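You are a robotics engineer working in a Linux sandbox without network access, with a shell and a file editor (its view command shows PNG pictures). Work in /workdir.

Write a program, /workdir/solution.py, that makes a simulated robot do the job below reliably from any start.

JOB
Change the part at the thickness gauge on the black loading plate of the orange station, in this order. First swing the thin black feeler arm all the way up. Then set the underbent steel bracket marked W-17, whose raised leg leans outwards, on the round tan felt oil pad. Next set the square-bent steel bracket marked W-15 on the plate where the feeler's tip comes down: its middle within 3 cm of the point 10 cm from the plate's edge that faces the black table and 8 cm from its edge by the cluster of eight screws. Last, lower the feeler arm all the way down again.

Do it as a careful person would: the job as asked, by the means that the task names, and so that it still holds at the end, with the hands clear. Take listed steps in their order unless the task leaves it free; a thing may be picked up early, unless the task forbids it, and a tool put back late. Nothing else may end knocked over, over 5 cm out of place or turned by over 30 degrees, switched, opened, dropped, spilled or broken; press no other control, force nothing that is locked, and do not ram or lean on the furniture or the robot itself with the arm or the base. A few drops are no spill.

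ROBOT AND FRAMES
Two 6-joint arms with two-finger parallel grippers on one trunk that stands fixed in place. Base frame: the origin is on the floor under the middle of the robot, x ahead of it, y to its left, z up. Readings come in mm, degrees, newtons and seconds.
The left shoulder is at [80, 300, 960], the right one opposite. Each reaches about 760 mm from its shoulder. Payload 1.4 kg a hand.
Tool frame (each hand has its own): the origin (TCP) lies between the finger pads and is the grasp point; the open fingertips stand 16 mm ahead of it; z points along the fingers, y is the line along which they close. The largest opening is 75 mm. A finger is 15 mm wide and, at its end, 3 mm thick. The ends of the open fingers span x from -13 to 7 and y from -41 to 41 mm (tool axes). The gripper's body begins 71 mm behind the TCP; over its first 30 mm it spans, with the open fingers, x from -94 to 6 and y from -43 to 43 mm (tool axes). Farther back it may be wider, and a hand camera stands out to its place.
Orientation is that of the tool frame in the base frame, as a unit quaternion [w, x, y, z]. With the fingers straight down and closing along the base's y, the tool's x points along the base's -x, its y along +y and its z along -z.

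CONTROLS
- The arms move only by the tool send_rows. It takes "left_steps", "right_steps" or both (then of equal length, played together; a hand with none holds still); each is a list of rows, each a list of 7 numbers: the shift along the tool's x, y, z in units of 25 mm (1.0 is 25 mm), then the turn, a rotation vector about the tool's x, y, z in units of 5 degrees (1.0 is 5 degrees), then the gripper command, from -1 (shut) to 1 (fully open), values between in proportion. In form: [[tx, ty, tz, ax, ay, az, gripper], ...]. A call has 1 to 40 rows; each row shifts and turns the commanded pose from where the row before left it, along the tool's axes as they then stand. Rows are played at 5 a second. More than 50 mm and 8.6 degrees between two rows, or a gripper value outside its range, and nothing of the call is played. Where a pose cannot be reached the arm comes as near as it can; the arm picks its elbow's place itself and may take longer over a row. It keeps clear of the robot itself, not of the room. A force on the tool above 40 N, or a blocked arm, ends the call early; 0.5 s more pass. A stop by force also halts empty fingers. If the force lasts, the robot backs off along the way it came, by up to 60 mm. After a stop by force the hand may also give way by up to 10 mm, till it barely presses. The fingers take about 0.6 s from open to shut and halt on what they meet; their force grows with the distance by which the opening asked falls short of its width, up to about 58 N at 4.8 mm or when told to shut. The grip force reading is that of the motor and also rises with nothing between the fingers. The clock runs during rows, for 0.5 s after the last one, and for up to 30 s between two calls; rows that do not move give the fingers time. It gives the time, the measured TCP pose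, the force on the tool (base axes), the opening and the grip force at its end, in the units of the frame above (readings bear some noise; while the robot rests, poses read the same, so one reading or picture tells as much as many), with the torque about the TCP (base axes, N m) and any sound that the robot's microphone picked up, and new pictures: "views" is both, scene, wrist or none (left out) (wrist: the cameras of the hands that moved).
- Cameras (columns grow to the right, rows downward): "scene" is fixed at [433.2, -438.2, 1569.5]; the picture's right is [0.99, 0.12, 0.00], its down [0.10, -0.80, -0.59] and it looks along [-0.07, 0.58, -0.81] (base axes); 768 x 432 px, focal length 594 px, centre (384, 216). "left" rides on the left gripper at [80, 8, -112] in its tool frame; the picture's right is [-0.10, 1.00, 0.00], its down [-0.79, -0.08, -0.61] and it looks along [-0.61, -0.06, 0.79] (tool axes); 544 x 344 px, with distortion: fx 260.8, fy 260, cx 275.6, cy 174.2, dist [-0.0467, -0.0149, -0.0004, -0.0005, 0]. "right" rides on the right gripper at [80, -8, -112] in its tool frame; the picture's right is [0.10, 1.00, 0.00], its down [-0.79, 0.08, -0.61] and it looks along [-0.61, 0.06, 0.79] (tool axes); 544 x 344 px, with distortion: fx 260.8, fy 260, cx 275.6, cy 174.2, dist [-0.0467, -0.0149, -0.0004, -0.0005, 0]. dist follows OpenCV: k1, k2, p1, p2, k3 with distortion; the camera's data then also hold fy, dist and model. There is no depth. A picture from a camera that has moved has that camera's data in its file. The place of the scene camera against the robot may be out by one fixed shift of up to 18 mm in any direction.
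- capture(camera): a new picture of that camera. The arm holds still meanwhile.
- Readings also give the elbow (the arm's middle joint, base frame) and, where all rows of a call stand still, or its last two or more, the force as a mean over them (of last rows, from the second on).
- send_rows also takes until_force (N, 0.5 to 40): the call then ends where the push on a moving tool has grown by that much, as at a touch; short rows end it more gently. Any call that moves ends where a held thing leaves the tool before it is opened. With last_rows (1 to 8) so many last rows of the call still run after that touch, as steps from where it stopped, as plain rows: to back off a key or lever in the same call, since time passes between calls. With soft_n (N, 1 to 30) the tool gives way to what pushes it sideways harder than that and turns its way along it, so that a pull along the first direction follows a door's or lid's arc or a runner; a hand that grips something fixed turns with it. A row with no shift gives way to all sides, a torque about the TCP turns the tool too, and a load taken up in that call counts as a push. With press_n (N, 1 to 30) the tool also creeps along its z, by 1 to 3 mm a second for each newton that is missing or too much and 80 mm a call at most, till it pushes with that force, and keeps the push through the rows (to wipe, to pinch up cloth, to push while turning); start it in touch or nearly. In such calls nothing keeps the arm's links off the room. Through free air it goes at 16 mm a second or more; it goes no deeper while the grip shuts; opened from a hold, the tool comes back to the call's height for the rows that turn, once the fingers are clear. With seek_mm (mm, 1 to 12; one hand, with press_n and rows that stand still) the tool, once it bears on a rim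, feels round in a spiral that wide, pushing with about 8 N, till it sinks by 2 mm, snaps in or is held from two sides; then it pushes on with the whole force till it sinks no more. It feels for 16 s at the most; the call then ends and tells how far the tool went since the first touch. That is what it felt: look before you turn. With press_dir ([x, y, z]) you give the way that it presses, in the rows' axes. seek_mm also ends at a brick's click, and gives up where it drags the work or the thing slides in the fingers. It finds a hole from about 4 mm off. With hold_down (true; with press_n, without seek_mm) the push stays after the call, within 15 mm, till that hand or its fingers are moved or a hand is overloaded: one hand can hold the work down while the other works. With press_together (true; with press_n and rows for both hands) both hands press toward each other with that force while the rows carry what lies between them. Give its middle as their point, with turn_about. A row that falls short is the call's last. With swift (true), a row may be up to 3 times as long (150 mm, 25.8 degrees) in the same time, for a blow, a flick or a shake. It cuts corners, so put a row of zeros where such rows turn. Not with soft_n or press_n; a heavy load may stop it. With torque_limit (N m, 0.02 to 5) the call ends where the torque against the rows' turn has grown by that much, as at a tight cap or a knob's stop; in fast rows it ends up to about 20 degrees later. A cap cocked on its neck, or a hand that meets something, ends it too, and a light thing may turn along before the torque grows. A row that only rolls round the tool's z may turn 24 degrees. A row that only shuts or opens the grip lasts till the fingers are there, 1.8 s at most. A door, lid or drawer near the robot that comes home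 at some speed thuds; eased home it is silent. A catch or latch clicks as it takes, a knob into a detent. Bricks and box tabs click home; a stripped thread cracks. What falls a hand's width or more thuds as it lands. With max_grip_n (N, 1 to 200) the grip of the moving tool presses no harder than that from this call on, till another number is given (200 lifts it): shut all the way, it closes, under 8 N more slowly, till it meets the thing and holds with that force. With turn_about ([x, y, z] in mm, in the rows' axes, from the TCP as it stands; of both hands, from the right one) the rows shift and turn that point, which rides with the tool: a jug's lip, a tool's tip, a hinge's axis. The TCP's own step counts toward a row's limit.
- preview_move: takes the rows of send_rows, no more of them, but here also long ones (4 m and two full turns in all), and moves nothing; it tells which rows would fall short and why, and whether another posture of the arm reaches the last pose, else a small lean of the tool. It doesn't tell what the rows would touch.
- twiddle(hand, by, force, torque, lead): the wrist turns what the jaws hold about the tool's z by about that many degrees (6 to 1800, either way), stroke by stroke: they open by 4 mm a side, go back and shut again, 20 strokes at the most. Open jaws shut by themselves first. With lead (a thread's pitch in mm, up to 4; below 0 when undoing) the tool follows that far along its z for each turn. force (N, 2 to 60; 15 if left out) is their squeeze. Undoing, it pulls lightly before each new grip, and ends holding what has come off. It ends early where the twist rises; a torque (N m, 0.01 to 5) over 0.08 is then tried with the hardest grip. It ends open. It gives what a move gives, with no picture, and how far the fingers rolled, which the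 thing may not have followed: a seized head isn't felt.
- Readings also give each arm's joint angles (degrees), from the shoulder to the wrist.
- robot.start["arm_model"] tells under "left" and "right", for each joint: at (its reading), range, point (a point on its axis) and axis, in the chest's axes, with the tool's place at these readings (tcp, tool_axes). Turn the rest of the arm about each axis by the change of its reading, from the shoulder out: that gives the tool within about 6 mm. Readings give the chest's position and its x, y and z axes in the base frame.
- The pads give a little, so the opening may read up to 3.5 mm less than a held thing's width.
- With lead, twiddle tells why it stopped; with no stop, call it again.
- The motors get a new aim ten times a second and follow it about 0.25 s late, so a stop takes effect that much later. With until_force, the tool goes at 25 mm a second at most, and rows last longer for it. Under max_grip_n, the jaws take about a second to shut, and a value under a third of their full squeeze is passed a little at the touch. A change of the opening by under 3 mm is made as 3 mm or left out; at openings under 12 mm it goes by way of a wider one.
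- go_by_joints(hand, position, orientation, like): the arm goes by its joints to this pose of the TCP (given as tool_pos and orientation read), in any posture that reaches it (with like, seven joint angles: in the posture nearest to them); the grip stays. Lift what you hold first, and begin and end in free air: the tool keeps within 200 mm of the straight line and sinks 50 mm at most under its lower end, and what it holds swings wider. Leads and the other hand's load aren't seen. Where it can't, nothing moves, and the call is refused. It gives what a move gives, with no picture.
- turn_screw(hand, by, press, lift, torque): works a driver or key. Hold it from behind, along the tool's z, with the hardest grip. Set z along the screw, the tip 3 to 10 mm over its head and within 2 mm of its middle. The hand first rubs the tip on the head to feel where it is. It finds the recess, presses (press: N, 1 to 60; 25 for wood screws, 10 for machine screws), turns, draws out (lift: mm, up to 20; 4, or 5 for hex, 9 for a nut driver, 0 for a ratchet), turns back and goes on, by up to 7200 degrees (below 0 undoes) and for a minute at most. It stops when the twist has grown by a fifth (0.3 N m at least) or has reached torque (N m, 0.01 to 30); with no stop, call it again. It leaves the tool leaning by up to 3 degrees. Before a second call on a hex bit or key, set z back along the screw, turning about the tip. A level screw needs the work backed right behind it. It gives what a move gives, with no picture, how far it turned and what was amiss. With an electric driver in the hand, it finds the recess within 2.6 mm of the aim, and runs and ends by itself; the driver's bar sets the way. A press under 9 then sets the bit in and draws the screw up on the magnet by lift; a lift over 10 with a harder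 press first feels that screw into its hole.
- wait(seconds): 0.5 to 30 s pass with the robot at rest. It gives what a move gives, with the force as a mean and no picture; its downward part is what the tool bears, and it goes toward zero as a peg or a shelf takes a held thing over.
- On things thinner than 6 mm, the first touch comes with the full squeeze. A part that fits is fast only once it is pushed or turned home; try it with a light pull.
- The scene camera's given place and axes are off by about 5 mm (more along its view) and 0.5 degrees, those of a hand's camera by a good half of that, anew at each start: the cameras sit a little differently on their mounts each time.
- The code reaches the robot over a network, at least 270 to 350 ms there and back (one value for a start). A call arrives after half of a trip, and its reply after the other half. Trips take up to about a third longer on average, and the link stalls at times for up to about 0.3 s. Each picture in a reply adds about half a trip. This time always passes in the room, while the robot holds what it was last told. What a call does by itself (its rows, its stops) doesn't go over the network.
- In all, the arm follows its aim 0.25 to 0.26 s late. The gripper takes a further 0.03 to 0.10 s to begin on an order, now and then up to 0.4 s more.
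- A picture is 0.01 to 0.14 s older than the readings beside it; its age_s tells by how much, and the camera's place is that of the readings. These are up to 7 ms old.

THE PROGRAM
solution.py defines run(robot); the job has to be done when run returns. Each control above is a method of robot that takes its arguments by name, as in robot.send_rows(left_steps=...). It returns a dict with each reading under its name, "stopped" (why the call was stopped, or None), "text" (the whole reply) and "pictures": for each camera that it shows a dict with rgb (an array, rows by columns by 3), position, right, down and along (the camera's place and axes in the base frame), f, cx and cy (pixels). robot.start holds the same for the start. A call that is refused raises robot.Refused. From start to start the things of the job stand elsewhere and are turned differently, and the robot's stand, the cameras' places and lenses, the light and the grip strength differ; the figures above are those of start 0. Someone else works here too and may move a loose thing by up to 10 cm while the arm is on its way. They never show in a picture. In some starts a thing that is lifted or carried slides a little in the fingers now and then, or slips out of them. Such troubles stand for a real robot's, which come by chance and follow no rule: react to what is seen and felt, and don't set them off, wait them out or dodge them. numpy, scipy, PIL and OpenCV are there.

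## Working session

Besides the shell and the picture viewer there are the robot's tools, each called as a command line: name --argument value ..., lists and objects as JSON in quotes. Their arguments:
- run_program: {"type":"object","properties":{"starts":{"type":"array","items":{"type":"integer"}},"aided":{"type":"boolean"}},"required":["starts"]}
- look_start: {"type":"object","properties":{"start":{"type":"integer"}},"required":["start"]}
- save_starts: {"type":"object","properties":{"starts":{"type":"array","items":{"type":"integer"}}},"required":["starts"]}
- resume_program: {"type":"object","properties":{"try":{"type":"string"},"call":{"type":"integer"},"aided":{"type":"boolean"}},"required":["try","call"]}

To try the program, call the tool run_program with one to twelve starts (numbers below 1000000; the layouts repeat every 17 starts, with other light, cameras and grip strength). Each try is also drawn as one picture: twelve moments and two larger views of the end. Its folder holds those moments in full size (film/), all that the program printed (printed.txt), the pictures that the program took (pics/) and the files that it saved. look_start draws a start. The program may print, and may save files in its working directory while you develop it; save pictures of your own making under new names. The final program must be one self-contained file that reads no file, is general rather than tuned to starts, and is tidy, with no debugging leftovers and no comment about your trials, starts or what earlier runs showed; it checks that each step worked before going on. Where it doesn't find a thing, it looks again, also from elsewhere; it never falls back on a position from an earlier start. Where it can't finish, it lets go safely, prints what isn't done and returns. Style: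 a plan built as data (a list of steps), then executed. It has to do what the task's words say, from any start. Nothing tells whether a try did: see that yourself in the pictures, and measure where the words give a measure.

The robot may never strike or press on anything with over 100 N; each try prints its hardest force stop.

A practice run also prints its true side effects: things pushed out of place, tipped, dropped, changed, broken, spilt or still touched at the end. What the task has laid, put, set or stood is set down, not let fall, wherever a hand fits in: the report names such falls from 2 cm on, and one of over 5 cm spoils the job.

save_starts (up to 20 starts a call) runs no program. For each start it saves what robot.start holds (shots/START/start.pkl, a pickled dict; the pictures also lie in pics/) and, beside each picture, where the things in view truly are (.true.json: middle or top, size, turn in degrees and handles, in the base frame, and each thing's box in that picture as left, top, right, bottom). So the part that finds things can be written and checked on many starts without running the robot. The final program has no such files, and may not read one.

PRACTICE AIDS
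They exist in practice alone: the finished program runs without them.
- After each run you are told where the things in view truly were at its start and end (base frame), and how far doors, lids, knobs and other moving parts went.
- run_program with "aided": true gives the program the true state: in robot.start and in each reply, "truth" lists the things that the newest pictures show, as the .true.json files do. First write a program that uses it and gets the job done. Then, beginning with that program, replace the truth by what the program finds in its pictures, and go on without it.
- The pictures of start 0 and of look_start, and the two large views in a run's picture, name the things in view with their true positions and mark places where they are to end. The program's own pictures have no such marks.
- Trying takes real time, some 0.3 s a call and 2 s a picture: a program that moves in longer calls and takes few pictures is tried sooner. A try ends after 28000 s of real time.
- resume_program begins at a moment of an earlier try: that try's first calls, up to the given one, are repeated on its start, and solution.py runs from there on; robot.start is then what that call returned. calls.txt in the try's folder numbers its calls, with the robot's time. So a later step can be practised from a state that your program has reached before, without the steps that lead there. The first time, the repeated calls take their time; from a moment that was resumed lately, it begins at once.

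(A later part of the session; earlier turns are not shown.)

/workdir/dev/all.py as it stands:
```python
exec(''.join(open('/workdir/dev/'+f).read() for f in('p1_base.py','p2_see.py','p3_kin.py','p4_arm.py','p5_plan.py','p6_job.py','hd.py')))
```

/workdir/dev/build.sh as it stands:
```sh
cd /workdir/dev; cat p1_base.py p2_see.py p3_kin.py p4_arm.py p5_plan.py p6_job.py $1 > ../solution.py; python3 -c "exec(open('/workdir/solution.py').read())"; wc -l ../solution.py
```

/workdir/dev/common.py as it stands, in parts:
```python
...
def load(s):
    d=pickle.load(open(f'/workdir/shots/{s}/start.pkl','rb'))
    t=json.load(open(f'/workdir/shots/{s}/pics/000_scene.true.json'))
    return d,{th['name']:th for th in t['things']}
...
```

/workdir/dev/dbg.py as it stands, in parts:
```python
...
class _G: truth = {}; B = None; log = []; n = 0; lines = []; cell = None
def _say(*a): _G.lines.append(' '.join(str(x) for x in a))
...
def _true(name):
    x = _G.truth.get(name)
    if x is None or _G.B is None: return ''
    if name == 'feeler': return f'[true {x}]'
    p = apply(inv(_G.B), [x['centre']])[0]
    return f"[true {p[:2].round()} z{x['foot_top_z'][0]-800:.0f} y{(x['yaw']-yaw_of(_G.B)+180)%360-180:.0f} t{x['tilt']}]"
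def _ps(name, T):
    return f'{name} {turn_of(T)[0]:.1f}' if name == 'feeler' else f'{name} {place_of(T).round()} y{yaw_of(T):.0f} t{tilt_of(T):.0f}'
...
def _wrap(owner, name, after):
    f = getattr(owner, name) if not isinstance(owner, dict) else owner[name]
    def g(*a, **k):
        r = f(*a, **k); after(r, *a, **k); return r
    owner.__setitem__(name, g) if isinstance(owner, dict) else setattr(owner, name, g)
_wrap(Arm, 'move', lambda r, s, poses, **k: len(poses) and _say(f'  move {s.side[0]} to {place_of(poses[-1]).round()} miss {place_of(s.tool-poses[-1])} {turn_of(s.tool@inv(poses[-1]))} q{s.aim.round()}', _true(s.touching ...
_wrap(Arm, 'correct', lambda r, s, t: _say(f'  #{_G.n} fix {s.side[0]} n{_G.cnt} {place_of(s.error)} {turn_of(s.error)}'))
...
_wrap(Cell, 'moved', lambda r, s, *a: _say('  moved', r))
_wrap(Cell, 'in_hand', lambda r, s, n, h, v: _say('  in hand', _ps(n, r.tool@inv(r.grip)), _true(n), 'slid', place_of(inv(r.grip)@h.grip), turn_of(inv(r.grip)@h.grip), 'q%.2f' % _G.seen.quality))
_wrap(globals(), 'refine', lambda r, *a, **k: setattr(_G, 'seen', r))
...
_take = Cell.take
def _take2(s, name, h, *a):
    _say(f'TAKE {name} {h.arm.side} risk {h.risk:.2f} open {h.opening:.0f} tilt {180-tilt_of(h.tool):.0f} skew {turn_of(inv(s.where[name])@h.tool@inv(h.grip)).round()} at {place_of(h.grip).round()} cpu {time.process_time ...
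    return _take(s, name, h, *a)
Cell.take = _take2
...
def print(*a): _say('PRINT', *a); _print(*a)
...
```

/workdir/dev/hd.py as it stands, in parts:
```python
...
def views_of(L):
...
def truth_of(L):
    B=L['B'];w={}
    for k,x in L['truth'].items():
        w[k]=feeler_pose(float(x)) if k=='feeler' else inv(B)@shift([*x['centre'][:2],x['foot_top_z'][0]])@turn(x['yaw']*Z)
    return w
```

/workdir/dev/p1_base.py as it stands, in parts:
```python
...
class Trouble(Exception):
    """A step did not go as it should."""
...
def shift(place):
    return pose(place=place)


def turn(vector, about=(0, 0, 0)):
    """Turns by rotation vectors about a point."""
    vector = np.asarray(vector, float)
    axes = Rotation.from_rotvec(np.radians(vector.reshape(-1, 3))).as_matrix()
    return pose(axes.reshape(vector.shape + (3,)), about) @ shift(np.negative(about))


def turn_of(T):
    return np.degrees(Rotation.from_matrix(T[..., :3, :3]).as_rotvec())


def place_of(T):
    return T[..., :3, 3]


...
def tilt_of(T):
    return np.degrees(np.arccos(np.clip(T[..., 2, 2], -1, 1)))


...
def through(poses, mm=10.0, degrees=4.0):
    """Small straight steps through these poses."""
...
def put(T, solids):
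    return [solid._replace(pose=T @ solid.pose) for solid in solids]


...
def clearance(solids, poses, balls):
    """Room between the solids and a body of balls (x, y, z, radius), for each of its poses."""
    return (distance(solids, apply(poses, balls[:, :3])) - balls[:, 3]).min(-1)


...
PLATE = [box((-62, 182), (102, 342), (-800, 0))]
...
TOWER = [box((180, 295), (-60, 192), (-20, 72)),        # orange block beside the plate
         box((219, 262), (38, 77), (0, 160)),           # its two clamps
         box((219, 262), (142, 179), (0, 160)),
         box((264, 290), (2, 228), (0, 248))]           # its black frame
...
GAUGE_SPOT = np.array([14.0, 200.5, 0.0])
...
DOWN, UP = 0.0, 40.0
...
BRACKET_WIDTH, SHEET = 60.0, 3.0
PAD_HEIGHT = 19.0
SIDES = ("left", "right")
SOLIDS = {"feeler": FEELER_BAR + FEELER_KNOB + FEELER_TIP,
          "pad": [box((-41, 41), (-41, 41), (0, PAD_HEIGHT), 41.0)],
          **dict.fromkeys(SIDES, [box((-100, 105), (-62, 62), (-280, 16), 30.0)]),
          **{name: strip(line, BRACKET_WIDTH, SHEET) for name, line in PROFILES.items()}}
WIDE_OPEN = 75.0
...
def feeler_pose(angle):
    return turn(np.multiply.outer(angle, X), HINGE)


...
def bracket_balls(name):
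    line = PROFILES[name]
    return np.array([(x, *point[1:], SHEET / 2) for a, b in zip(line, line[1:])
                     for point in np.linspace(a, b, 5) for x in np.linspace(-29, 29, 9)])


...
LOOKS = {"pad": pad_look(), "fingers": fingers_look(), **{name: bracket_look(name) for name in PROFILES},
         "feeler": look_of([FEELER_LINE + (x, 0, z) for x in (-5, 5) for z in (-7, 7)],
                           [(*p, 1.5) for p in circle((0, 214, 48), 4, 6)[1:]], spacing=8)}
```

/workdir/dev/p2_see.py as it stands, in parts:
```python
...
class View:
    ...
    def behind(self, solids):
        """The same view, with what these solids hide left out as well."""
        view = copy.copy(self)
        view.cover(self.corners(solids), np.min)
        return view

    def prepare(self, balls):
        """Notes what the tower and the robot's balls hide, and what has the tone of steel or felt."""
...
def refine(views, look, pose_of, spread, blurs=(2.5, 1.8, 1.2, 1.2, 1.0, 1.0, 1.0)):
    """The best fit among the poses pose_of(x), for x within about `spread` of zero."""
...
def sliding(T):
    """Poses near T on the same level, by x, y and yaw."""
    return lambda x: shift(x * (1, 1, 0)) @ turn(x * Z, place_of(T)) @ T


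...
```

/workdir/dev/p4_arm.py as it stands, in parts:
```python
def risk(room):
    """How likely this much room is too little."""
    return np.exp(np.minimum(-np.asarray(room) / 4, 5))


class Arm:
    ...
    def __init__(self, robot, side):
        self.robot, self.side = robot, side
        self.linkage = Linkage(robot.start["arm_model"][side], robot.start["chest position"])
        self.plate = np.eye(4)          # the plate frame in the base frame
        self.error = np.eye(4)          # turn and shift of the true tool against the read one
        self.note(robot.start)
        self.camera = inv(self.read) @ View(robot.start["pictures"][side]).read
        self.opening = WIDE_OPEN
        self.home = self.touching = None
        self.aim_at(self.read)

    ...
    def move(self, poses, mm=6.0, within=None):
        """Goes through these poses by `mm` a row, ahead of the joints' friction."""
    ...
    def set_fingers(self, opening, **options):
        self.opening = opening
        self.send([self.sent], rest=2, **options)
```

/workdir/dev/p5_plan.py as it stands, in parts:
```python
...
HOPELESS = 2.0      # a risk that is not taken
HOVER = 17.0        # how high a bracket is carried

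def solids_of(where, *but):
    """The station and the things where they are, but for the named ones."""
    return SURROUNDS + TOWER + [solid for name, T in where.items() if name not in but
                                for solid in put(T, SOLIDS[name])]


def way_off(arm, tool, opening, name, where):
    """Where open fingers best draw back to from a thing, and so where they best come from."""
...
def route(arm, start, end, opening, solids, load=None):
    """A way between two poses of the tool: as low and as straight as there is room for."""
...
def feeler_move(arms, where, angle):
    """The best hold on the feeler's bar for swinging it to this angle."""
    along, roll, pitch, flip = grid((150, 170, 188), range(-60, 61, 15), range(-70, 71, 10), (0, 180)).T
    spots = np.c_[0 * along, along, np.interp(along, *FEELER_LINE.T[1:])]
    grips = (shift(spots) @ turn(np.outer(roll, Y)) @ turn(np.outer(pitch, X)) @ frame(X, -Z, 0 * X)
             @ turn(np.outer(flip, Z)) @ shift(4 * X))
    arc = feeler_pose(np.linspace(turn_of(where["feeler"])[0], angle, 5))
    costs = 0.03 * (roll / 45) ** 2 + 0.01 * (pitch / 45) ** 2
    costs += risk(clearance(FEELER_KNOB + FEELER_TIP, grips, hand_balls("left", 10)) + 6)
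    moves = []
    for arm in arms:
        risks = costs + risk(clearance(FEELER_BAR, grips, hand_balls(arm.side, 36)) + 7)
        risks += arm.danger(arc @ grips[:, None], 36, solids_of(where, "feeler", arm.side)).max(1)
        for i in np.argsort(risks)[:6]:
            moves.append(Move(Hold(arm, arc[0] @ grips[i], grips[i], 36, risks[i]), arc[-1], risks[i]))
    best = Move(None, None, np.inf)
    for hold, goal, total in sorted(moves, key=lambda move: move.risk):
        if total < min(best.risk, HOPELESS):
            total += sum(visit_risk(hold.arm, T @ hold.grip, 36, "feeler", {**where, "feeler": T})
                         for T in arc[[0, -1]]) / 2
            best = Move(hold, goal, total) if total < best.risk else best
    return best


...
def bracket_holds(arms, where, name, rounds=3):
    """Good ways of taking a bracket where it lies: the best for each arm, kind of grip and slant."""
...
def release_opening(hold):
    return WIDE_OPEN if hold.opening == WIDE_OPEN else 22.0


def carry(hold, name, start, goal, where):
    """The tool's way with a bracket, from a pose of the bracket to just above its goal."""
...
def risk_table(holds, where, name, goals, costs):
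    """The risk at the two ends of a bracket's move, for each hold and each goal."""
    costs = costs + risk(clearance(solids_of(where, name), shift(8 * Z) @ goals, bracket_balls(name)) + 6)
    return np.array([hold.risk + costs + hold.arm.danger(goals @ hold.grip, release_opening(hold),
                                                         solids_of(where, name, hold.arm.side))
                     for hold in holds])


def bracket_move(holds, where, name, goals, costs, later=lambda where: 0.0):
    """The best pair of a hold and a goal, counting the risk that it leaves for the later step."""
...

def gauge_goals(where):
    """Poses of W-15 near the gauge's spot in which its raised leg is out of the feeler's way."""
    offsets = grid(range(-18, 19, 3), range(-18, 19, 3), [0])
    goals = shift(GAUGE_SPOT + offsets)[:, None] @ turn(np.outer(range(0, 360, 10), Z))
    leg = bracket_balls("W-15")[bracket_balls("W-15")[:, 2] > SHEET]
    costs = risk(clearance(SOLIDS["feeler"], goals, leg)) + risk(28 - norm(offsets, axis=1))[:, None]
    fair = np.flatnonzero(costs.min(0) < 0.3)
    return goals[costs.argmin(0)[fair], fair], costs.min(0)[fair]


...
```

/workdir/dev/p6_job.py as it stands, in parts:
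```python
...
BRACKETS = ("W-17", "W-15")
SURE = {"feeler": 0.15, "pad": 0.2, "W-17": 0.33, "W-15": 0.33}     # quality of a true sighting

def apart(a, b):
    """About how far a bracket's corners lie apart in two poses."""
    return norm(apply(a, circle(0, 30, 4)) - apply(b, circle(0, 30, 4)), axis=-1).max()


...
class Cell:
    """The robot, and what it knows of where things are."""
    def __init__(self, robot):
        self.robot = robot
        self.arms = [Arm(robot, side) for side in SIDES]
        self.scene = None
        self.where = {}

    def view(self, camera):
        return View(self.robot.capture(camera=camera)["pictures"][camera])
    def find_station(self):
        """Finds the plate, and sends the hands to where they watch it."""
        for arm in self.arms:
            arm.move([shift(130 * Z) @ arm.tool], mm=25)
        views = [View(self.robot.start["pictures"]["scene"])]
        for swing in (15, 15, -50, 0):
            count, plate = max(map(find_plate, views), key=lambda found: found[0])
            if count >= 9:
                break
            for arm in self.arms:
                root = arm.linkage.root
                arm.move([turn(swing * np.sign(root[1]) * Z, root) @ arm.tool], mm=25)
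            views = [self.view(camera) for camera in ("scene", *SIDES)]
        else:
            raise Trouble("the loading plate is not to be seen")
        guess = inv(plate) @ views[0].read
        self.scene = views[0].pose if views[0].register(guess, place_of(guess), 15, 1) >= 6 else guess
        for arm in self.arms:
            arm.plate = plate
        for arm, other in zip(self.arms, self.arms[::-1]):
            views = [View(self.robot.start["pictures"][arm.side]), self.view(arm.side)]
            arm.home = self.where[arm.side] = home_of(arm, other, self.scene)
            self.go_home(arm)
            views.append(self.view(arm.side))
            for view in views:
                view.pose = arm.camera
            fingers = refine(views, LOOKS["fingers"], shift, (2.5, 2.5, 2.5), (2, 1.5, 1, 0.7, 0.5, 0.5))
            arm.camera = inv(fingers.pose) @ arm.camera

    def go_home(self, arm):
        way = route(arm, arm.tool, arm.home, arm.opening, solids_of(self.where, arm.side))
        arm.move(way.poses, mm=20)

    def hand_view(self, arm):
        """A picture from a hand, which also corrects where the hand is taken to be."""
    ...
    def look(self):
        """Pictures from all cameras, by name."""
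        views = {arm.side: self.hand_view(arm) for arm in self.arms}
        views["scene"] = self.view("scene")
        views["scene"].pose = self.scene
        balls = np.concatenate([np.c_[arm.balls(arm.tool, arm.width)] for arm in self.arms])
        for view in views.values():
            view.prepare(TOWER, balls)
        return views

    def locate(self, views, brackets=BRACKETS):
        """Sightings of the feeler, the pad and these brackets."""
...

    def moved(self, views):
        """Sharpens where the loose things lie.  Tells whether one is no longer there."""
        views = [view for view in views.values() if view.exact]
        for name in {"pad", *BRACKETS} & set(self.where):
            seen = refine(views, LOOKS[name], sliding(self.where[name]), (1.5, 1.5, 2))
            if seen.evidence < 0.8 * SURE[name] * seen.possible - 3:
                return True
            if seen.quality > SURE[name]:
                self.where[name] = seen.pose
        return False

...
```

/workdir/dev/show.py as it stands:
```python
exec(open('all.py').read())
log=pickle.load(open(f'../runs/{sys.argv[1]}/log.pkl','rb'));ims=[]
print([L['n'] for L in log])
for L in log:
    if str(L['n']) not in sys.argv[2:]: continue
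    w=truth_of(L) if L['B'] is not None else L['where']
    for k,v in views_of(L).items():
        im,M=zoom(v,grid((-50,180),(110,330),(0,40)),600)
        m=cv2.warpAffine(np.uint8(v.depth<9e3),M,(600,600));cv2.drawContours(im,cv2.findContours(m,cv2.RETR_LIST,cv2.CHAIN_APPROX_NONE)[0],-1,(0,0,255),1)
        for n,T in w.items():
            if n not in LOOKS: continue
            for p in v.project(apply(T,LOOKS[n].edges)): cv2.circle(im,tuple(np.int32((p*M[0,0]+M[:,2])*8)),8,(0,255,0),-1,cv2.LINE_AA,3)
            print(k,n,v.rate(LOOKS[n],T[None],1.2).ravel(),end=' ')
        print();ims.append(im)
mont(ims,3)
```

```bash
cd /workdir/dev && cp p6_job.py p6_old.txt && python3 - <<'EOF'
import re
s=open('p6_job.py').read()
s=s.replace("view.prepare(TOWER, balls)","view.prepare(balls)")
s=s.replace('SURE = {"feeler": 0.15, "pad": 0.2, "W-17": 0.33, "W-15": 0.33}','SURE = {"feeler": 0.08, "pad": 0.2, "W-17": 0.25, "W-15": 0.25}')
a=s.index("    def moved(self, views):")
s=s[:a]+'''    def moved(self, views, held={}):
        """Sharpens where the loose things lie.  Tells whether one is no longer there."""
        for name in [name for name in ("pad", *BRACKETS) if name in self.where]:
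            others = [solid for other, T in {**self.where, **held}.items()
                      if other not in (name, "pad", *SIDES) for solid in put(T, SOLIDS[other])]
            seen = refine([view.behind(others) for view in views.values() if view.exact],
                          LOOKS[name], sliding(self.where[name]), (1.5, 1.5, 2))
            if seen.evidence < 0.8 * SURE[name] * seen.possible - 3:
                return True
            if seen.quality > SURE[name] and seen.possible > 40:
                self.where[name] = seen.pose
        return False

    def take(self, name, hold, newtons):
        """Goes to a thing and closes the fingers on it."""
        arm, before = hold.arm, self.where[name]
        arm.opening = hold.opening
        hover = way_off(arm, hold.tool, hold.opening, name, self.where).poses[0]
        way = route(arm, arm.tool, hover, hold.opening, solids_of(self.where, arm.side))
        path = through([arm.tool, *way.poses], 19, 5.8)
        near = np.argmax(norm(place_of(path - hover), axis=1) < 55)
        arm.move(path[:near + 1], mm=20)
        self.hand_view(arm)
        arm.move(path[near + 1:], mm=12, within=4)
        if self.moved(self.look()):
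            raise Trouble("something on the plate has been moved")
        change = self.where[name] @ inv(before)
        self.touched, self.hold = name, hold
        arm.move([change @ hover, change @ hold.tool], within=2.5)
        arm.set_fingers(0, max_grip_n=newtons)
        if not self.holding():
            raise Trouble(f"the fingers did not get hold of the {name}")

    def holding(self):
        """Whether the fingers are as far apart as the touched thing keeps them."""
        width = 13 if self.touched == "feeler" else BRACKET_WIDTH if self.hold.opening == WIDE_OPEN else SHEET
        return self.hold.arm.opening == 0 and max(width - 8, 0.4) < self.hold.arm.width < width + 8

    def let_go(self, opening):
        """Opens the fingers and draws them back from the thing that they are at."""
        arm = self.hold.arm
        arm.set_fingers(opening)
        name, self.touched = self.touched, None
        arm.move(way_off(arm, arm.tool, opening, name, self.where).poses, mm=8)

    def stand_back(self):
        """Brings the hands home.  What is still held is first lowered onto whatever lies under it."""
        name, hold = self.touched, self.hold
        if name and name not in self.where:
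            lower = shift(-np.outer(range(200), Z)) @ hold.arm.tool @ inv(hold.grip)
            room = clearance(solids_of(self.where, hold.arm.side) + PLATE, lower, bracket_balls(name))
            self.where[name] = lower[np.argmax(room < 0)]
            if self.holding():
                hold.arm.move([self.where[name] @ hold.grip], mm=4)
        if name:
            self.let_go(hold.opening)
        for arm in self.arms:
            if apart(arm.tool, arm.home) > 40:
                self.go_home(arm)

    def swing_feeler(self, angle):
        hold = feeler_move(self.arms, self.where, angle).hold
        if hold is None:
            raise Trouble("no hand can get at the feeler arm")
        self.take("feeler", hold, 20)
        now = turn_of(self.where["feeler"])[0]
        arc = feeler_pose(np.linspace(now, angle + 2 * np.sign(angle - now), 8))
        try:
            hold.arm.move(arc[1:] @ hold.grip, mm=8)
        finally:
            self.where["feeler"] = feeler_pose(np.clip(turn_of(hold.arm.tool @ inv(hold.grip))[0], DOWN, UP))
        self.let_go(hold.opening)

    def in_hand(self, name, views):
        """The held bracket's pose; it may have slid or turned between the fingers."""
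        if not self.holding():
            raise Trouble(f"{name} has slipped out of the fingers")
        tool, own = self.hold.arm.tool, views[self.hold.arm.side]
        seen = refine([view for view in views.values() if view is own or own.exact and view.exact], LOOKS[name],
                      lambda x: tool @ shift(x[:, :3]) @ turn(x[:, 3:]) @ inv(self.hold.grip),
                      (5, 1.5, 5, 2.5, 8, 2.5), (3, 2.5, 2, 1.5, 1.2, 1.2, 1, 1, 1))
        grip = inv(seen.pose) @ tool if seen.quality > SURE[name] else self.hold.grip
        self.hold = self.hold._replace(tool=tool, grip=grip, risk=0.0)
        return tool @ inv(grip)

    def move_bracket(self, name, goals_of, later):
        holds = bracket_holds(self.arms, self.where, name)
        hold, goal, _ = bracket_move(holds, self.where, name, *goals_of(self.where), later)
        if hold is None:
            raise Trouble(f"no hand can get at {name}")
        arm = hold.arm
        self.take(name, hold, 40)
        del self.where[name]
        arm.move([shift(HOVER * Z) @ arm.tool], within=5)
        for _ in range(5):
            views = self.look()
            held = self.in_hand(name, views)
            if self.moved(views, {name: held}):
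                seen = self.locate(views.values(), [other for other in BRACKETS if other != name])
                self.where.update({other: seen[other].pose for other in seen})
                goal = bracket_move([self.hold], self.where, name, *goals_of(self.where), later).goal
            if goal is None or apart(held, shift(HOVER * Z) @ goal) < 12:
                break
            arm.move(carry(self.hold, name, held, goal, self.where).poses, mm=10, within=4)
        if goal is None or apart(held, shift(HOVER * Z) @ goal) > 20:
            raise Trouble(f"{name} cannot be brought to its place")
        arm.move([shift(height * Z) @ goal @ self.hold.grip for height in (9, 4)], mm=4, within=2.5)
        arm.move([shift(-3 * Z) @ goal @ self.hold.grip], mm=3)
        self.where[name] = goal
        self.let_go(release_opening(hold))


# ---------------------------------------------------------------- the job

def on_pad(where):
    offset = place_of(where["W-17"]) - place_of(where["pad"]) - PAD_HEIGHT * Z
    return norm(offset) < 20 and abs(offset[2]) < 6 and tilt_of(where["W-17"]) < 7


def at_gauge(where):
    offset = place_of(where["W-15"]) - GAUGE_SPOT
    return norm(offset) < 25 and abs(offset[2]) < 6 and tilt_of(where["W-15"]) < 7 and leg_room(where["W-15"]) > 1


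def feeler_up(where):
    return turn_of(where["feeler"])[0] > UP - 2.5 or on_pad(where) and at_gauge(where)


def feeler_down(where):
    return turn_of(where["feeler"])[0] < DOWN + 2 and on_pad(where) and at_gauge(where)


Step = namedtuple("Step", "words action arguments done")


def plan_for(cell):
    def risk_for_new_part(where):
        holds = bracket_holds(cell.arms, where, "W-15", rounds=2)
        return risk_table(holds, where, "W-15", *gauge_goals(where)).min(initial=HOPELESS)

    def risk_for_feeler(where):
        return feeler_move(cell.arms, where, DOWN).risk

    return [Step("swing the feeler arm all the way up", cell.swing_feeler, (UP,), feeler_up),
            Step("set W-17 on the oil pad", cell.move_bracket, ("W-17", pad_goals, risk_for_new_part), on_pad),
            Step("set W-15 under the feeler", cell.move_bracket, ("W-15", gauge_goals, risk_for_feeler), at_gauge),
            Step("lower the feeler arm all the way", cell.swing_feeler, (DOWN,), feeler_down)]


def run(robot):
    """Takes the first step that isn't done, then stands back and looks, until all are done."""
    def attempt(action, *arguments, times=1):
        for _ in range(times):
            try:
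                action(*arguments)
                return True
            except (Trouble, robot.Refused) as trouble:
                print("Trouble:", trouble)
        return False

    cell = Cell(robot)
    plan = undone = plan_for(cell)
    taken = []
    ready = attempt(cell.find_station)
    while ready and attempt(cell.stand_back, times=3) and attempt(cell.survey, times=2):
        undone = [step for step in plan if not step.done(cell.where)]
        if not undone or taken.count(undone[0]) == 5:
            break
        taken.append(undone[0])
        print("Step:", undone[0].words)
        attempt(undone[0].action, *undone[0].arguments)
    print("Not done: " + "; ".join(step.words for step in undone) if undone else "The job is done.")
'''
s=s.replace('''        self.where = {}

    def view''','''        self.where = {}                     # poses by name; a thing in the air is left out
        self.touched = self.hold = None     # the thing that fingers are at, and how

    def view''')
open('p6_job.py','w').write(s)
s=open('p4_arm.py').read()
s=s.replace("self.home = self.touching = None","self.home = None")
open('p4_arm.py','w').write(s)
s=open('p5_plan.py').read()
s=s.replace("HOVER = 17.0 ","HOVER = 20.0 ")
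s=s.replace('''    arc = feeler_pose(np.linspace(turn_of(where["feeler"])[0], angle, 5))
''','''    arc = feeler_pose(np.linspace(turn_of(where["feeler"])[0], angle, 5))
''')
open('p5_plan.py','w').write(s)
s=open('dbg.py').read()
s=s.replace("_true(s.touching)","_true(_G.cell.touched)")
s=s.replace("""_wrap(Cell, 'in_hand', lambda r, s, n, h, v: _say('  in hand', _ps(n, r.tool@inv(r.grip)), _true(n), 'slid', place_of(inv(r.grip)@h.grip), turn_of(inv(r.grip)@h.grip), 'q%.2f' % _G.seen.quality))""",
"""def _ih(r, s, n, v):
    d = inv(s.hold.grip)@_G.grip; _G.grip = s.hold.grip
    _say('  in hand', _ps(n, r), _true(n), 'slid', place_of(d), turn_of(d), 'q%.2f' % _G.seen.quality)
_wrap(Cell, 'in_hand', _ih)
_wrap(Cell, '__init__', lambda r, s, *a: setattr(_G, 'cell', s))""")
s=s.replace("    return _take(s, name, h, *a)","    _G.grip = h.grip\n    return _take(s, name, h, *a)")
open('dbg.py','w').write(s)
EOF
sed -i 's/arm.move(\[shift(130 \* Z) @ arm.tool\], mm=25)/arm.move([shift(115 * Z) @ arm.tool], mm=25)/' p6_job.py
bash build.sh dbg.py
cat > t13.py <<'EOF'
exec(open('all.py').read())
for run in sys.argv[1:]:
  for L in pickle.load(open(f'../runs/{run}/log.pkl','rb')):
    views=views_of(L);w=truth_of(L);out=[]
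    for name in ('pad',*BRACKETS):
        if name not in L['where']: continue
        others=[solid for o,T in w.items() if o not in (name,'pad') for solid in put(T,SOLIDS[o])]
        seen=refine([v.behind(others) for v in views.values() if v.exact],LOOKS[name],sliding(L['where'][name]),(1.5,1.5,2))
        out.append(f'{name} {seen.evidence:.0f}/{seen.possible:.0f} q{seen.quality:.2f} err {norm(place_of(seen.pose-w[name])):.1f}')
    print(run,L['n'],*out,sep=' | ')
EOF
python3 t13.py 003_start8 003_start7
```

```text
1252 ../solution.py
003_start8 | 11
003_start8 | 17 | pad 97/113 q0.80 err 0.3 | W-17 20/77 q0.24 err 1.1 | W-15 79/145 q0.52 err 0.5
003_start8 | 27 | pad 142/166 q0.81 err 0.4 | W-17 99/211 q0.45 err 0.2 | W-15 101/193 q0.50 err 0.5
003_start8 | 33 | pad 142/166 q0.82 err 0.9 | W-17 96/179 q0.52 err 0.2 | W-15 109/194 q0.54 err 0.3
003_start8 | 39 | pad 100/109 q0.85 err 0.5 | W-15 114/194 q0.57 err 0.1
003_start8 | 44 | pad 45/60 q0.67 err 2.8 | W-15 104/191 q0.52 err 0.4
003_start8 | 53 | pad 62/97 q0.59 err 1.3 | W-17 80/208 q0.37 err 0.8 | W-15 100/193 q0.49 err 0.5
003_start8 | 59 | pad 53/62 q0.76 err 1.0 | W-17 59/144 q0.38 err 1.7 | W-15 117/193 q0.58 err 0.5
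003_start8 | 68 | pad 60/69 q0.78 err 0.4 | W-17 75/161 q0.45 err 0.7
003_start8 | 73 | pad 33/56 q0.52 err 0.4 | W-17 62/116 q0.50 err 1.0
003_start8 | 83 | pad 61/98 q0.58 err 1.2 | W-17 77/208 q0.35 err 1.1 | W-15 107/207 q0.50 err 1.0
003_start8 | 89 | pad 15/45 q0.29 err 1.1 | W-17 48/103 q0.44 err 1.3 | W-15 22/64 q0.30 err 1.0
003_start7 | 11
003_start7 | 17 | pad 74/106 q0.65 err 0.3 | W-17 -15/136 q-0.10 err 40.6 | W-15 79/170 q0.44 err 0.9
```

```bash
cd /workdir/dev && python3 - <<'EOF'
s=open('p5_plan.py').read()
s=s.replace('''def gauge_goals(where):
    """Poses of W-15 near the gauge's spot in which its raised leg is out of the feeler's way."""''','''def leg_room(poses):
    """Room between the raised leg of W-15 and the lowered feeler arm."""
    balls = bracket_balls("W-15")
    return clearance(SOLIDS["feeler"], poses, balls[balls[:, 2] > SHEET])


def gauge_goals(where):
    """Poses of W-15 near the gauge's spot in which its raised leg is out of the feeler's way."""''')
s=s.replace('''    leg = bracket_balls("W-15")[bracket_balls("W-15")[:, 2] > SHEET]
    costs = risk(clearance(SOLIDS["feeler"], goals, leg)) + risk''','''    costs = risk(leg_room(goals)) + risk''')
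open('p5_plan.py','w').write(s)
EOF
bash build.sh dbg.py
```

```text
1257 ../solution.py
```

run_program --starts '[7,14,1,10]' --aided true

```text
start 7: the program ran to its end; ended at 187 s after 101 calls; force stops 0; side effects: none; picture: runs/004_start7/film.png
truly, at the start (base frame, mm): thickness feeler arm middle [547.0, -112.0, 808.0], turned to -0.0 degrees (shut 0.0, open 40.0); underbent steel bracket middle [470.0, 4.0, 817.0], turned -88.0 degrees; felt oil pad middle [546.0, 99.0, 809.0], turned -60.0 degrees; steel angle bracket middle [588.0, -19.0, 820.0], turned 29.0 degrees; thickness feeler spot top [470.0, -11.0, 800.0], turned 45.0 degrees; thin steel cover plate middle [732.0, -378.0, 761.0], turned 41.0 degrees; third sensor pin middle [508.0, -652.0, 767.0], slid to -0.0 (shut 0.0, open 0.0); wide jaw gripper middle [158.0, 627.0, 735.0], turned 45.0 degrees
truly, at the end (base frame, mm): thickness feeler arm middle [548.0, -112.0, 810.0], turned to 0.5 degrees (shut 0.0, open 40.0); underbent steel bracket middle [553.0, 99.0, 836.0], turned -46.0 degrees; felt oil pad middle [546.0, 99.0, 809.0], turned -60.0 degrees; steel angle bracket middle [499.0, -35.0, 820.0], turned -14.0 degrees; thickness feeler spot top [470.0, -11.0, 800.0], turned 45.0 degrees
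truly, parts that move: thickness feeler arm turns from 0 (shut) to 40 (open) degrees: -0 at the start, -0 to 40 on the way, 0.5 at the end; third sensor pin slides from 0 (shut) to 0 (open) mm: -0 at the start, -0 to -0 on the way, -0 at the end
Step: swing the feeler arm all the way up
Step: set W-17 on the oil pad
Step: set W-15 under the feeler
Step: lower the feeler arm all the way
The job is done.

start 14: the program ran to its end; ended at 258 s after 132 calls; force stops 0; side effects: none; picture: runs/004_start14/film.png
truly, at the start (base frame, mm): thickness feeler arm middle [547.0, -112.0, 808.0], turned to -0.0 degrees (shut 0.0, open 40.0); underbent steel bracket middle [429.0, 33.0, 817.0], turned -98.0 degrees; felt oil pad middle [549.0, 105.0, 809.0], turned 45.0 degrees; steel angle bracket middle [632.0, 6.0, 820.0], turned -30.0 degrees; thickness feeler spot top [470.0, -11.0, 800.0], turned 45.0 degrees; thin steel cover plate middle [732.0, -378.0, 761.0], turned 41.0 degrees; third sensor pin middle [508.0, -652.0, 767.0], slid to -0.0 (shut 0.0, open 0.0); wide jaw gripper middle [158.0, 627.0, 735.0], turned 45.0 degrees
truly, at the end (base frame, mm): thickness feeler arm middle [548.0, -112.0, 810.0], turned to 0.5 degrees (shut 0.0, open 40.0); underbent steel bracket middle [555.0, 100.0, 836.0], turned -135.0 degrees; felt oil pad middle [549.0, 105.0, 809.0], turned 45.0 degrees; steel angle bracket middle [498.0, -31.0, 820.0], turned -7.0 degrees; thickness feeler spot top [470.0, -11.0, 800.0], turned 45.0 degrees
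truly, parts that move: thickness feeler arm turns from 0 (shut) to 40 (open) degrees: -0 at the start, -0 to 39.9 on the way, 0.5 at the end; third sensor pin slides from 0 (shut) to 0 (open) mm: -0 at the start, -0 to -0 on the way, -0 at the end
Step: swing the feeler arm all the way up
Step: set W-17 on the oil pad
Trouble: something on the plate has been moved
Step: set W-17 on the oil pad
Step: set W-15 under the feeler
Trouble: the right hand was stopped: stopped in row 11 (right hand): the held thing left the tool; the commanded pose is now the measured one
Step: set W-15 under the feeler
Step: lower the feeler arm all the way
The job is done.

start 1: the program ran to its end; ended at 355 s after 180 calls; force stops 0; side effects: none; picture: runs/004_start1/film.png
truly, at the start (base frame, mm): thickness feeler arm middle [583.0, -76.0, 808.0], turned to -0.0 degrees (shut 0.0, open 40.0); underbent steel bracket middle [493.0, 59.0, 817.0], turned -164.0 degrees; felt oil pad middle [565.0, 158.0, 809.0], turned 148.0 degrees; steel angle bracket middle [631.0, 55.0, 820.0], turned -47.0 degrees; thickness feeler spot top [506.0, 25.0, 800.0], turned 45.0 degrees; thin steel cover plate middle [767.0, -343.0, 761.0], turned 41.0 degrees
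truly, at the end (base frame, mm): thickness feeler arm middle [583.0, -77.0, 810.0], turned to 0.5 degrees (shut 0.0, open 40.0); underbent steel bracket middle [576.0, 158.0, 836.0], turned -74.0 degrees; felt oil pad middle [565.0, 158.0, 809.0], turned 148.0 degrees; steel angle bracket middle [531.0, 4.0, 820.0], turned 15.0 degrees; thickness feeler spot top [506.0, 25.0, 800.0], turned 45.0 degrees
truly, parts that move: thickness feeler arm turns from 0 (shut) to 40 (open) degrees: -0 at the start, -0 to 39.8 on the way, 0.5 at the end
Step: swing the feeler arm all the way up
Trouble: something on the plate has been moved
Step: swing the feeler arm all the way up
Step: set W-17 on the oil pad
Step: set W-15 under the feeler
Trouble: the left hand is held back by 15 mm
Step: set W-15 under the feeler
Trouble: the left hand is held back by 15 mm
Step: set W-15 under the feeler
Trouble: the left hand is held back by 15 mm
Step: set W-15 under the feeler
Trouble: the left hand is held back by 15 mm
Step: set W-15 under the feeler
Step: lower the feeler arm all the way
The job is done.

start 10: the program ran to its end; ended at 127 s after 58 calls; force stops 0; side effects: none; picture: runs/004_start10/film.png
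truly, at the start (base frame, mm): thickness feeler arm middle [516.0, 308.0, 808.0], turned to -0.0 degrees (shut 0.0, open 40.0); underbent steel bracket middle [430.0, 346.0, 817.0], turned 91.0 degrees; felt oil pad middle [322.0, 453.0, 809.0], turned -13.0 degrees; steel angle bracket middle [462.0, 453.0, 820.0], turned 85.0 degrees; thickness feeler spot top [390.0, 325.0, 800.0], turned 90.0 degrees
truly, at the end (base frame, mm): thickness feeler arm middle [516.0, 308.0, 808.0], turned to -0.0 degrees (shut 0.0, open 40.0); underbent steel bracket middle [430.0, 346.0, 817.0], turned 91.0 degrees; felt oil pad middle [322.0, 453.0, 809.0], turned -13.0 degrees; steel angle bracket middle [462.0, 453.0, 820.0], turned 85.0 degrees; thickness feeler spot top [390.0, 325.0, 800.0], turned 90.0 degrees
truly, parts that move: thickness feeler arm turns from 0 (shut) to 40 (open) degrees: -0 at the start, -0 to 24.1 on the way, -0 at the end
Step: swing the feeler arm all the way up
Trouble: not found: W-17
Trouble: not found: W-17
Not done: swing the feeler arm all the way up; set W-17 on the oil pad; set W-15 under the feeler; lower the feeler arm all the way
```

```bash
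cd /workdir; cat runs/004_start10/trace.txt | cut -c1-300 | head -42
```

```text
    #1 send l n6 t1.9 F[-1.5, -4.3, -1.1] w75.0 g0.0 
  move l to [ 190  626 1005] miss [ 1.2 -0.5  0.3] [-0  -0   0.1] q[62 21 59 98 -0 62] 
    #2 send r n6 t4.0 F[-2.9, -0.6, -2.2] w75.0 g0.0 
  move r to [ 397 -303  999] miss [ 1  -0.8  1.6] [ 0   0.1 -0.1] q[-0 25 56 99 -0 -0] 
    #4 send l n19 t10.0 F[0.8, 1.0, 3.0] w75.0 g0.0 
  move l to [ 20 400 247] miss [-0.3  1   1.6] [-0.5  0.3  0 ] q[ 11 -31  98  91  -0   1] 
    #7 send r n23 t16.7 F[-1.3, -3.4, -1.9] w75.0 g0.1 
  move r to [-267  347  275] miss [ 1.5  0.4 -2 ] [ 0.5  0.4 -0.1] q[ 56  11  61  74   8 -12] 
  #9 fix l n21 [6.1 9.6 2.6] [ 0.2 -1.7 -1.4]
  #10 fix r n20 [4  5.1 0.9] [-2.5  1.2  2.8]
 #11 LOCATE feeler -0.3 q0.25/292 [true -0.0] | pad [144 307   0] y2 t0 q0.74/166 [true [145 308] z0 y-103 t0] | W-17 [ 39 202   0] y-2 t0 q0.23/211 [true [ 38 200] z0 y1 t0] | W-15 [144 166   0] y-10 t0 q0.42/165 [true [145 168] z0 y-5 t0] |
    #12 send l n6 t24.4 F[0.4, 2.4, 0.3] w75.0 g0.1 
  move l to [ 31 330 240] miss [-0.1  0.7 -0.9] [0.5 0.2 0.1] q[10 -6 83 91 -1 -2] 
  #13 fix l n21 [6.4 9  3.1] [ 0.1 -1.5 -1.7]
  #14 fix r n20 [4.6 5.3 0.9] [-2.6  1.2  2.8]
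    #16 send l n7 t28.5 F[0.1, 1.6, 1.7] w75.0 g0.0 
  move l to [ 20 400 247] miss [-0.3  2.8 -1 ] [-0.2  0.3 -0.1] q[ 10 -29  98  90  -1  -2] 
 #16 LOCATE feeler -0.3 q0.28/585 [true -0.0] | pad [144 308   0] y1 t0 q0.72/333 [true [145 308] z0 y-103 t0] | W-17 [ 38 203   0] y-0 t0 q0.25/426 [true [ 38 200] z0 y1 t0] | W-15 [145 166   0] y-9 t0 q0.41/336 [true [145 168] z0 y-5 t0] |
PRINT Step: swing the feeler arm all the way up
TAKE feeler left risk 0.34 open 36 tilt 50 skew [-0  0  0] at [  0 173  28] cpu 12
    #17 send l n16 t38.4 F[1.1, 0.3, 2.1] w36.0 g0.0 
  move l to [  4 210 115] miss [-0.1  1.1 -2 ] [ 0.4 -0.1 -0 ] q[  2  -5 121  19  -0  -2] 
  #18 fix l n9 [6.3 8.3 1.6] [ 0.3 -2.4 -0.6]
    #19 send l n8 t41.5 F[-3.8, 0.8, -0.7] w36.0 g0.0 
    #20 send l n2 t42.8 F[-1.7, 0.6, -0.1] w36.0 g0.1 
  move l to [  0 165  84] miss [-0.4 -2.6  1.6] [ 0.2  0  -0.2] q[  2   6 121   2  -3  -1] 
  #21 fix l n8 [6.3 8  0.9] [ 0.2 -2.4 -0.1]
  #22 fix r n21 [5.1 5.1 1.6] [-2.6  1   2.9]
  moved False
    #24 send l n12 t48.0 F[0.8, -1.3, 0.9] w36.0 g0.0 
    #25 send l n2 t49.3 F[-2.4, 0.2, 2.4] w36.0 g0.0 
    #26 send l n2 t50.6 F[-2.5, -0.6, -0.8] w36.0 g0.0 
    #27 send l n2 t51.8 F[-0.9, -0.5, -1.6] w36.0 g0.1 
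  move l to [  0 173  27] miss [-0.1 -0.2 -1 ] [ 0.9 -0   0.1] q[  2  16 128 -13  -3  -0] [true -0.0]
    #28 send l n3 t54.9 F[-1.5, 0.1, 0.2] w10.7 g25.9 
    #29 send l n24 t60.5 F[-8.8, -0.7, 6.5] w9.8 g18.9 
  move l to [  0  86 127] miss [ -0.8  44.5 -40.9] [12.5 -0.7  1.7] q[  2  66  18 102  -3   1] [true 24.1]
    #30 send l n3 t62.2 F[-6.8, 0.1, -0.7] w36.0 g0.0 
    #31 send l n7 t64.4 F[7.8, 0.2, 0.0] w36.0 g0.1 
  move l to [ -0 152  93] miss [-0.1  1.7 -1.6] [ 0.3 -0.1 -0.1] q[  2  57  28 102  -2   1] 
    #32 send l n19 t69.1 F[1.5, -0.9, 2.2] w36.0 g0.1 
  move l to [ 20 400 247] miss [-1.1  1.6  0.5] [-0.4 -0.1 -0.1] q[ 11 -29  97  90  -3  -0] 
```

View /workdir/runs/004_start10/film.png

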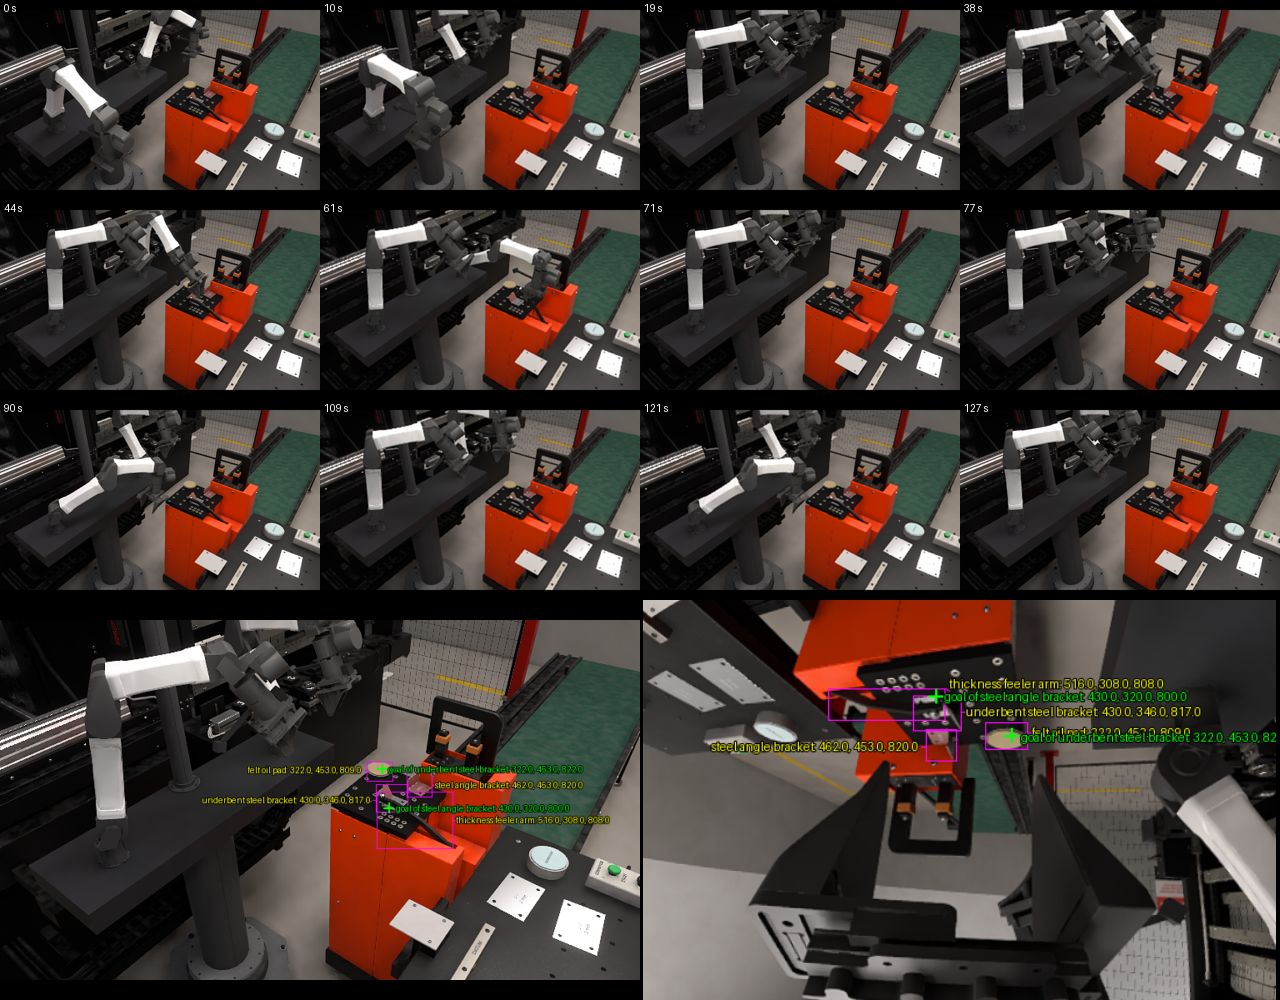

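```bash
cd /workdir/dev && python3 show.py 004_start10 11; grep -n -A22 "TAKE W-15" ../runs/004_start1/trace.txt | cut -c1-200 | head -24; echo; grep -E "TAKE|in hand|LOCATE" ../runs/004_start1/trace.txt | cut -c1-280
```

```text
[11, 15, 23, 35, 39, 44, 48, 52, 57]
left feeler [18.2 97.5] left W-17 [13.4 65. ] left pad [45.1 55.5] left W-15 [14.2 50.5] 
right feeler [12.1 97.5] right W-17 [ 9.  72.2] right pad [41.9 55.5] right W-15 [20.4 65.7] 
scene feeler [44.  97.5] scene W-17 [15.8 72.2] scene pad [40.3 55.5] scene W-15 [29.8 48.1] 
94:TAKE W-15 left risk 0.34 open 32 tilt 50 skew [12  0  0] at [-27  24  30] cpu 22
95-    #66 send l n20 t129.1 F[-5.9, 2.1, 0.0] w33.2 g0.0 
96-  move l to [127 260 111] miss [-0.5  2  -1.5] [0.2 0.3 0.2] q[-17  32  76  26 -15  30] 
97-  #67 fix l n17 [-10.5 -10.8  -3.1] [1  2.1 2.1]
98-    #68 send l n8 t132.1 F[-5.6, 2.6, 0.5] w33.2 g0.0 
99-  move l to [141 218  83] miss [-0.1  1.8 -1.3] [0.3 0.2 0 ] q[-19  41  69  21 -14  30] 
100-  #69 fix l n15 [ -9.3 -11.1  -4.8] [0.9 2.2 2 ]
101-  #70 fix r n22 [-15.7 -19.4  -2 ] [-2   1.9  2.5]
102-  moved False
103-    #72 send l n12 t137.2 F[-3.0, 0.8, 1.8] w33.2 g0.2 
104-  move l to [151 199  30] miss [ 0.4 -0.3 -0 ] [0.2 0.2 0.2] q[-19  50  65  15 -13  30] [true [127 173] z0 y-92 t0]
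105-    #73 send l n3 t140.0 F[-5.5, 1.1, 2.3] w1.6 g33.0 
106-    #74 send l n5 t141.8 F[0.3, 0.7, -4.0] w1.6 g32.5 
107-PRINT Trouble: the left hand is held back by 15 mm
108-    #75 send l n3 t143.3 F[-2.4, 0.2, 2.8] w1.6 g32.8 
109-  move l to [151 196  38] miss [-0.4  0   2.4] [ 0.1  0.1 -0.1] q[-19  50  63  17 -15  29] [true [126 173] z0 y-92 t10]
110-    #76 send l n3 t144.9 F[2.1, -0.8, 2.6] w32.4 g0.0 
111-    #77 send l n9 t147.5 F[5.2, -3.7, -1.2] w32.4 g0.1 
112-  move l to [143 228  87] miss [ 0.3  0.9 -2.6] [-0.1  0.1  0 ] q[-18  39  71  21 -15  29] 
113-    #78 send l n21 t152.6 F[0.6, -0.5, -3.0] w32.4 g0.1 
114-  move l to [ 52 496 264] miss [-0.4  0.7  2.3] [-0.5 -0.1 -0.1] q[-10  -8  80  81 -16  33] 
115-  #79 fix l n21 [-15  -10.6   0.6] [0.7 1.8 2.3]
116-  #80 fix r n22 [-16  -19.6  -1.8] [-2   1.8  2.6]
--

 #11 LOCATE feeler -0.2 q0.23/292 [true -0.0] | pad [152 291   0] y-2 t0 q0.64/166 [true [153 292] z0 y103 t0] | W-17 [ 32 273   0] y152 t0 q0.55/217 [true [ 33 273] z0 y151 t0] | W-15 [127 173   0] y-93 t0 q0.42/194 [true [127 173] z0 y-92 t0] |
TAKE feeler right risk 0.13 open 36 tilt 46 skew [ 0 -0 -0] at [ -0 174  31] cpu 5
 #21 LOCATE feeler -0.2 q0.24/292 [true -0.0] | pad [152 291   0] y-3 t0 q0.69/166 [true [153 292] z0 y103 t0] | W-17 [  5 287   0] y150 t0 q0.51/217 [true [  6 286] z0 y150 t0] | W-15 [127 173   0] y-93 t0 q0.40/194 [true [127 173] z0 y-92 t0] |
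TAKE feeler right risk 0.13 open 36 tilt 46 skew [-0 -0 -0] at [ -0 174  31] cpu 9
 #37 LOCATE feeler 39.2 q0.33/292 [true 39.7] | pad [154 291   0] y-1 t0 q0.70/166 [true [153 292] z0 y103 t0] | W-17 [  5 285   0] y149 t0 q0.52/217 [true [  6 286] z0 y150 t0] | W-15 [127 173   0] y-92 t0 q0.41/194 [true [127 173] z0 y-92 t0] |
TAKE W-17 left risk 0.11 open 75 tilt 48 skew [-0  0  0] at [ 0 24 24] cpu 15
  in hand W-17 [  2 290  22] y148 t0 [true [  2 288] z20 y148 t1] slid [ 0.6 -1  -6.3] [ 0.7 -0.8  1.3] q0.57
  in hand W-17 [158 289  38] y-120 t2 [true [159 286] z36 y-120 t3] slid [0.1 0  0.7] [ 0.1  0.7 -0.2] q0.68
 #65 LOCATE feeler 39.2 q0.31/292 [true 39.7] | pad [151 292   0] y-1 t0 q0.36/166 [true [153 292] z0 y103 t0] | W-17 [161 286  19] y-119 t0 q0.55/217 [true [161 284] z19 y-119 t0] | W-15 [127 173   0] y-93 t0 q0.40/194 [true [127 173] z0 y-92 t0] |
TAKE W-15 left risk 0.34 open 32 tilt 50 skew [12  0  0] at [-27  24  30] cpu 22
 #81 LOCATE feeler 39.2 q0.33/292 [true 39.7] | pad [151 292   0] y-1 t0 q0.36/166 [true [153 292] z0 y103 t0] | W-17 [161 286  19] y-119 t0 q0.57/217 [true [161 284] z19 y-119 t0] | W-15 [126 172   0] y-94 t0 q0.39/194 [true [126 171] z0 y-93 t0] |
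TAKE W-15 left risk 0.32 open 32 tilt 50 skew [12  0  0] at [-27  24  30] cpu 27
 #97 LOCATE feeler 39.2 q0.33/292 [true 39.7] | pad [151 292   0] y-5 t0 q0.36/166 [true [153 292] z0 y103 t0] | W-17 [161 286  19] y-120 t0 q0.56/217 [true [161 284] z19 y-119 t0] | W-15 [122 175   0] y-92 t0 q0.35/196 [true [121 175] z0 y-92 t0] |
TAKE W-15 left risk 0.20 open 24 tilt 40 skew [ 5 -0  1] at [-23  24  33] cpu 34
 #116 LOCATE feeler 39.2 q0.32/292 [true 39.7] | pad [150 292   0] y-6 t0 q0.37/166 [true [153 292] z0 y103 t0] | W-17 [161 285  19] y-119 t0 q0.57/217 [true [161 284] z19 y-119 t0] | W-15 [120 171   0] y-91 t0 q0.37/195 [true [119 171] z0 y-91 t0] |
TAKE W-15 left risk 0.19 open 32 tilt 47 skew [16 -0  4] at [-8 24 30] cpu 40
 #132 LOCATE feeler 39.2 q0.30/292 [true 39.7] | pad [150 293   0] y-3 t0 q0.37/166 [true [153 292] z0 y103 t0] | W-17 [161 286  19] y-119 t0 q0.55/217 [true [161 284] z19 y-119 t0] | W-15 [118 170   0] y-88 t0 q0.35/195 [true [117 171] z0 y-88 t0] |
TAKE W-15 left risk 0.15 open 32 tilt 48 skew [ 3 -0 14] at [-15  24  33] cpu 46
  in hand W-15 [121 162  25] y-74 t3 [true [122 161] z23 y-73 t2] slid [-2.9 -2  -3.2] [-0  -0   0.9] q0.54
  in hand W-15 [ 18 207  26] y-30 t3 [true [ 19 207] z25 y-30 t1] slid [1.3 1.3 1.2] [ 1.4  0.2 -2.3] q0.62
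 #164 LOCATE feeler 39.2 q0.33/291 [true 39.7] | pad [151 293   0] y-1 t0 q0.36/166 [true [153 292] z0 y103 t0] | W-17 [161 285  19] y-119 t0 q0.55/217 [true [161 284] z19 y-119 t0] | W-15 [ 20 207   0] y-29 t0 q0.43/181 [true [ 21 207] z0 y-30 t0] |
TAKE feeler right risk 0.15 open 36 tilt 49 skew [-0 -0 -0] at [  0 174  30] cpu 52
 #180 LOCATE feeler 0.3 q0.21/292 [true 0.5] | pad [151 292   0] y-3 t0 q0.36/166 [true [153 292] z0 y103 t0] | W-17 [161 285  19] y-119 t0 q0.57/217 [true [161 284] z19 y-119 t0] | W-15 [ 20 208   0] y-29 t0 q0.30/181 [true [ 21 207] z0 y-30 t0] |
```

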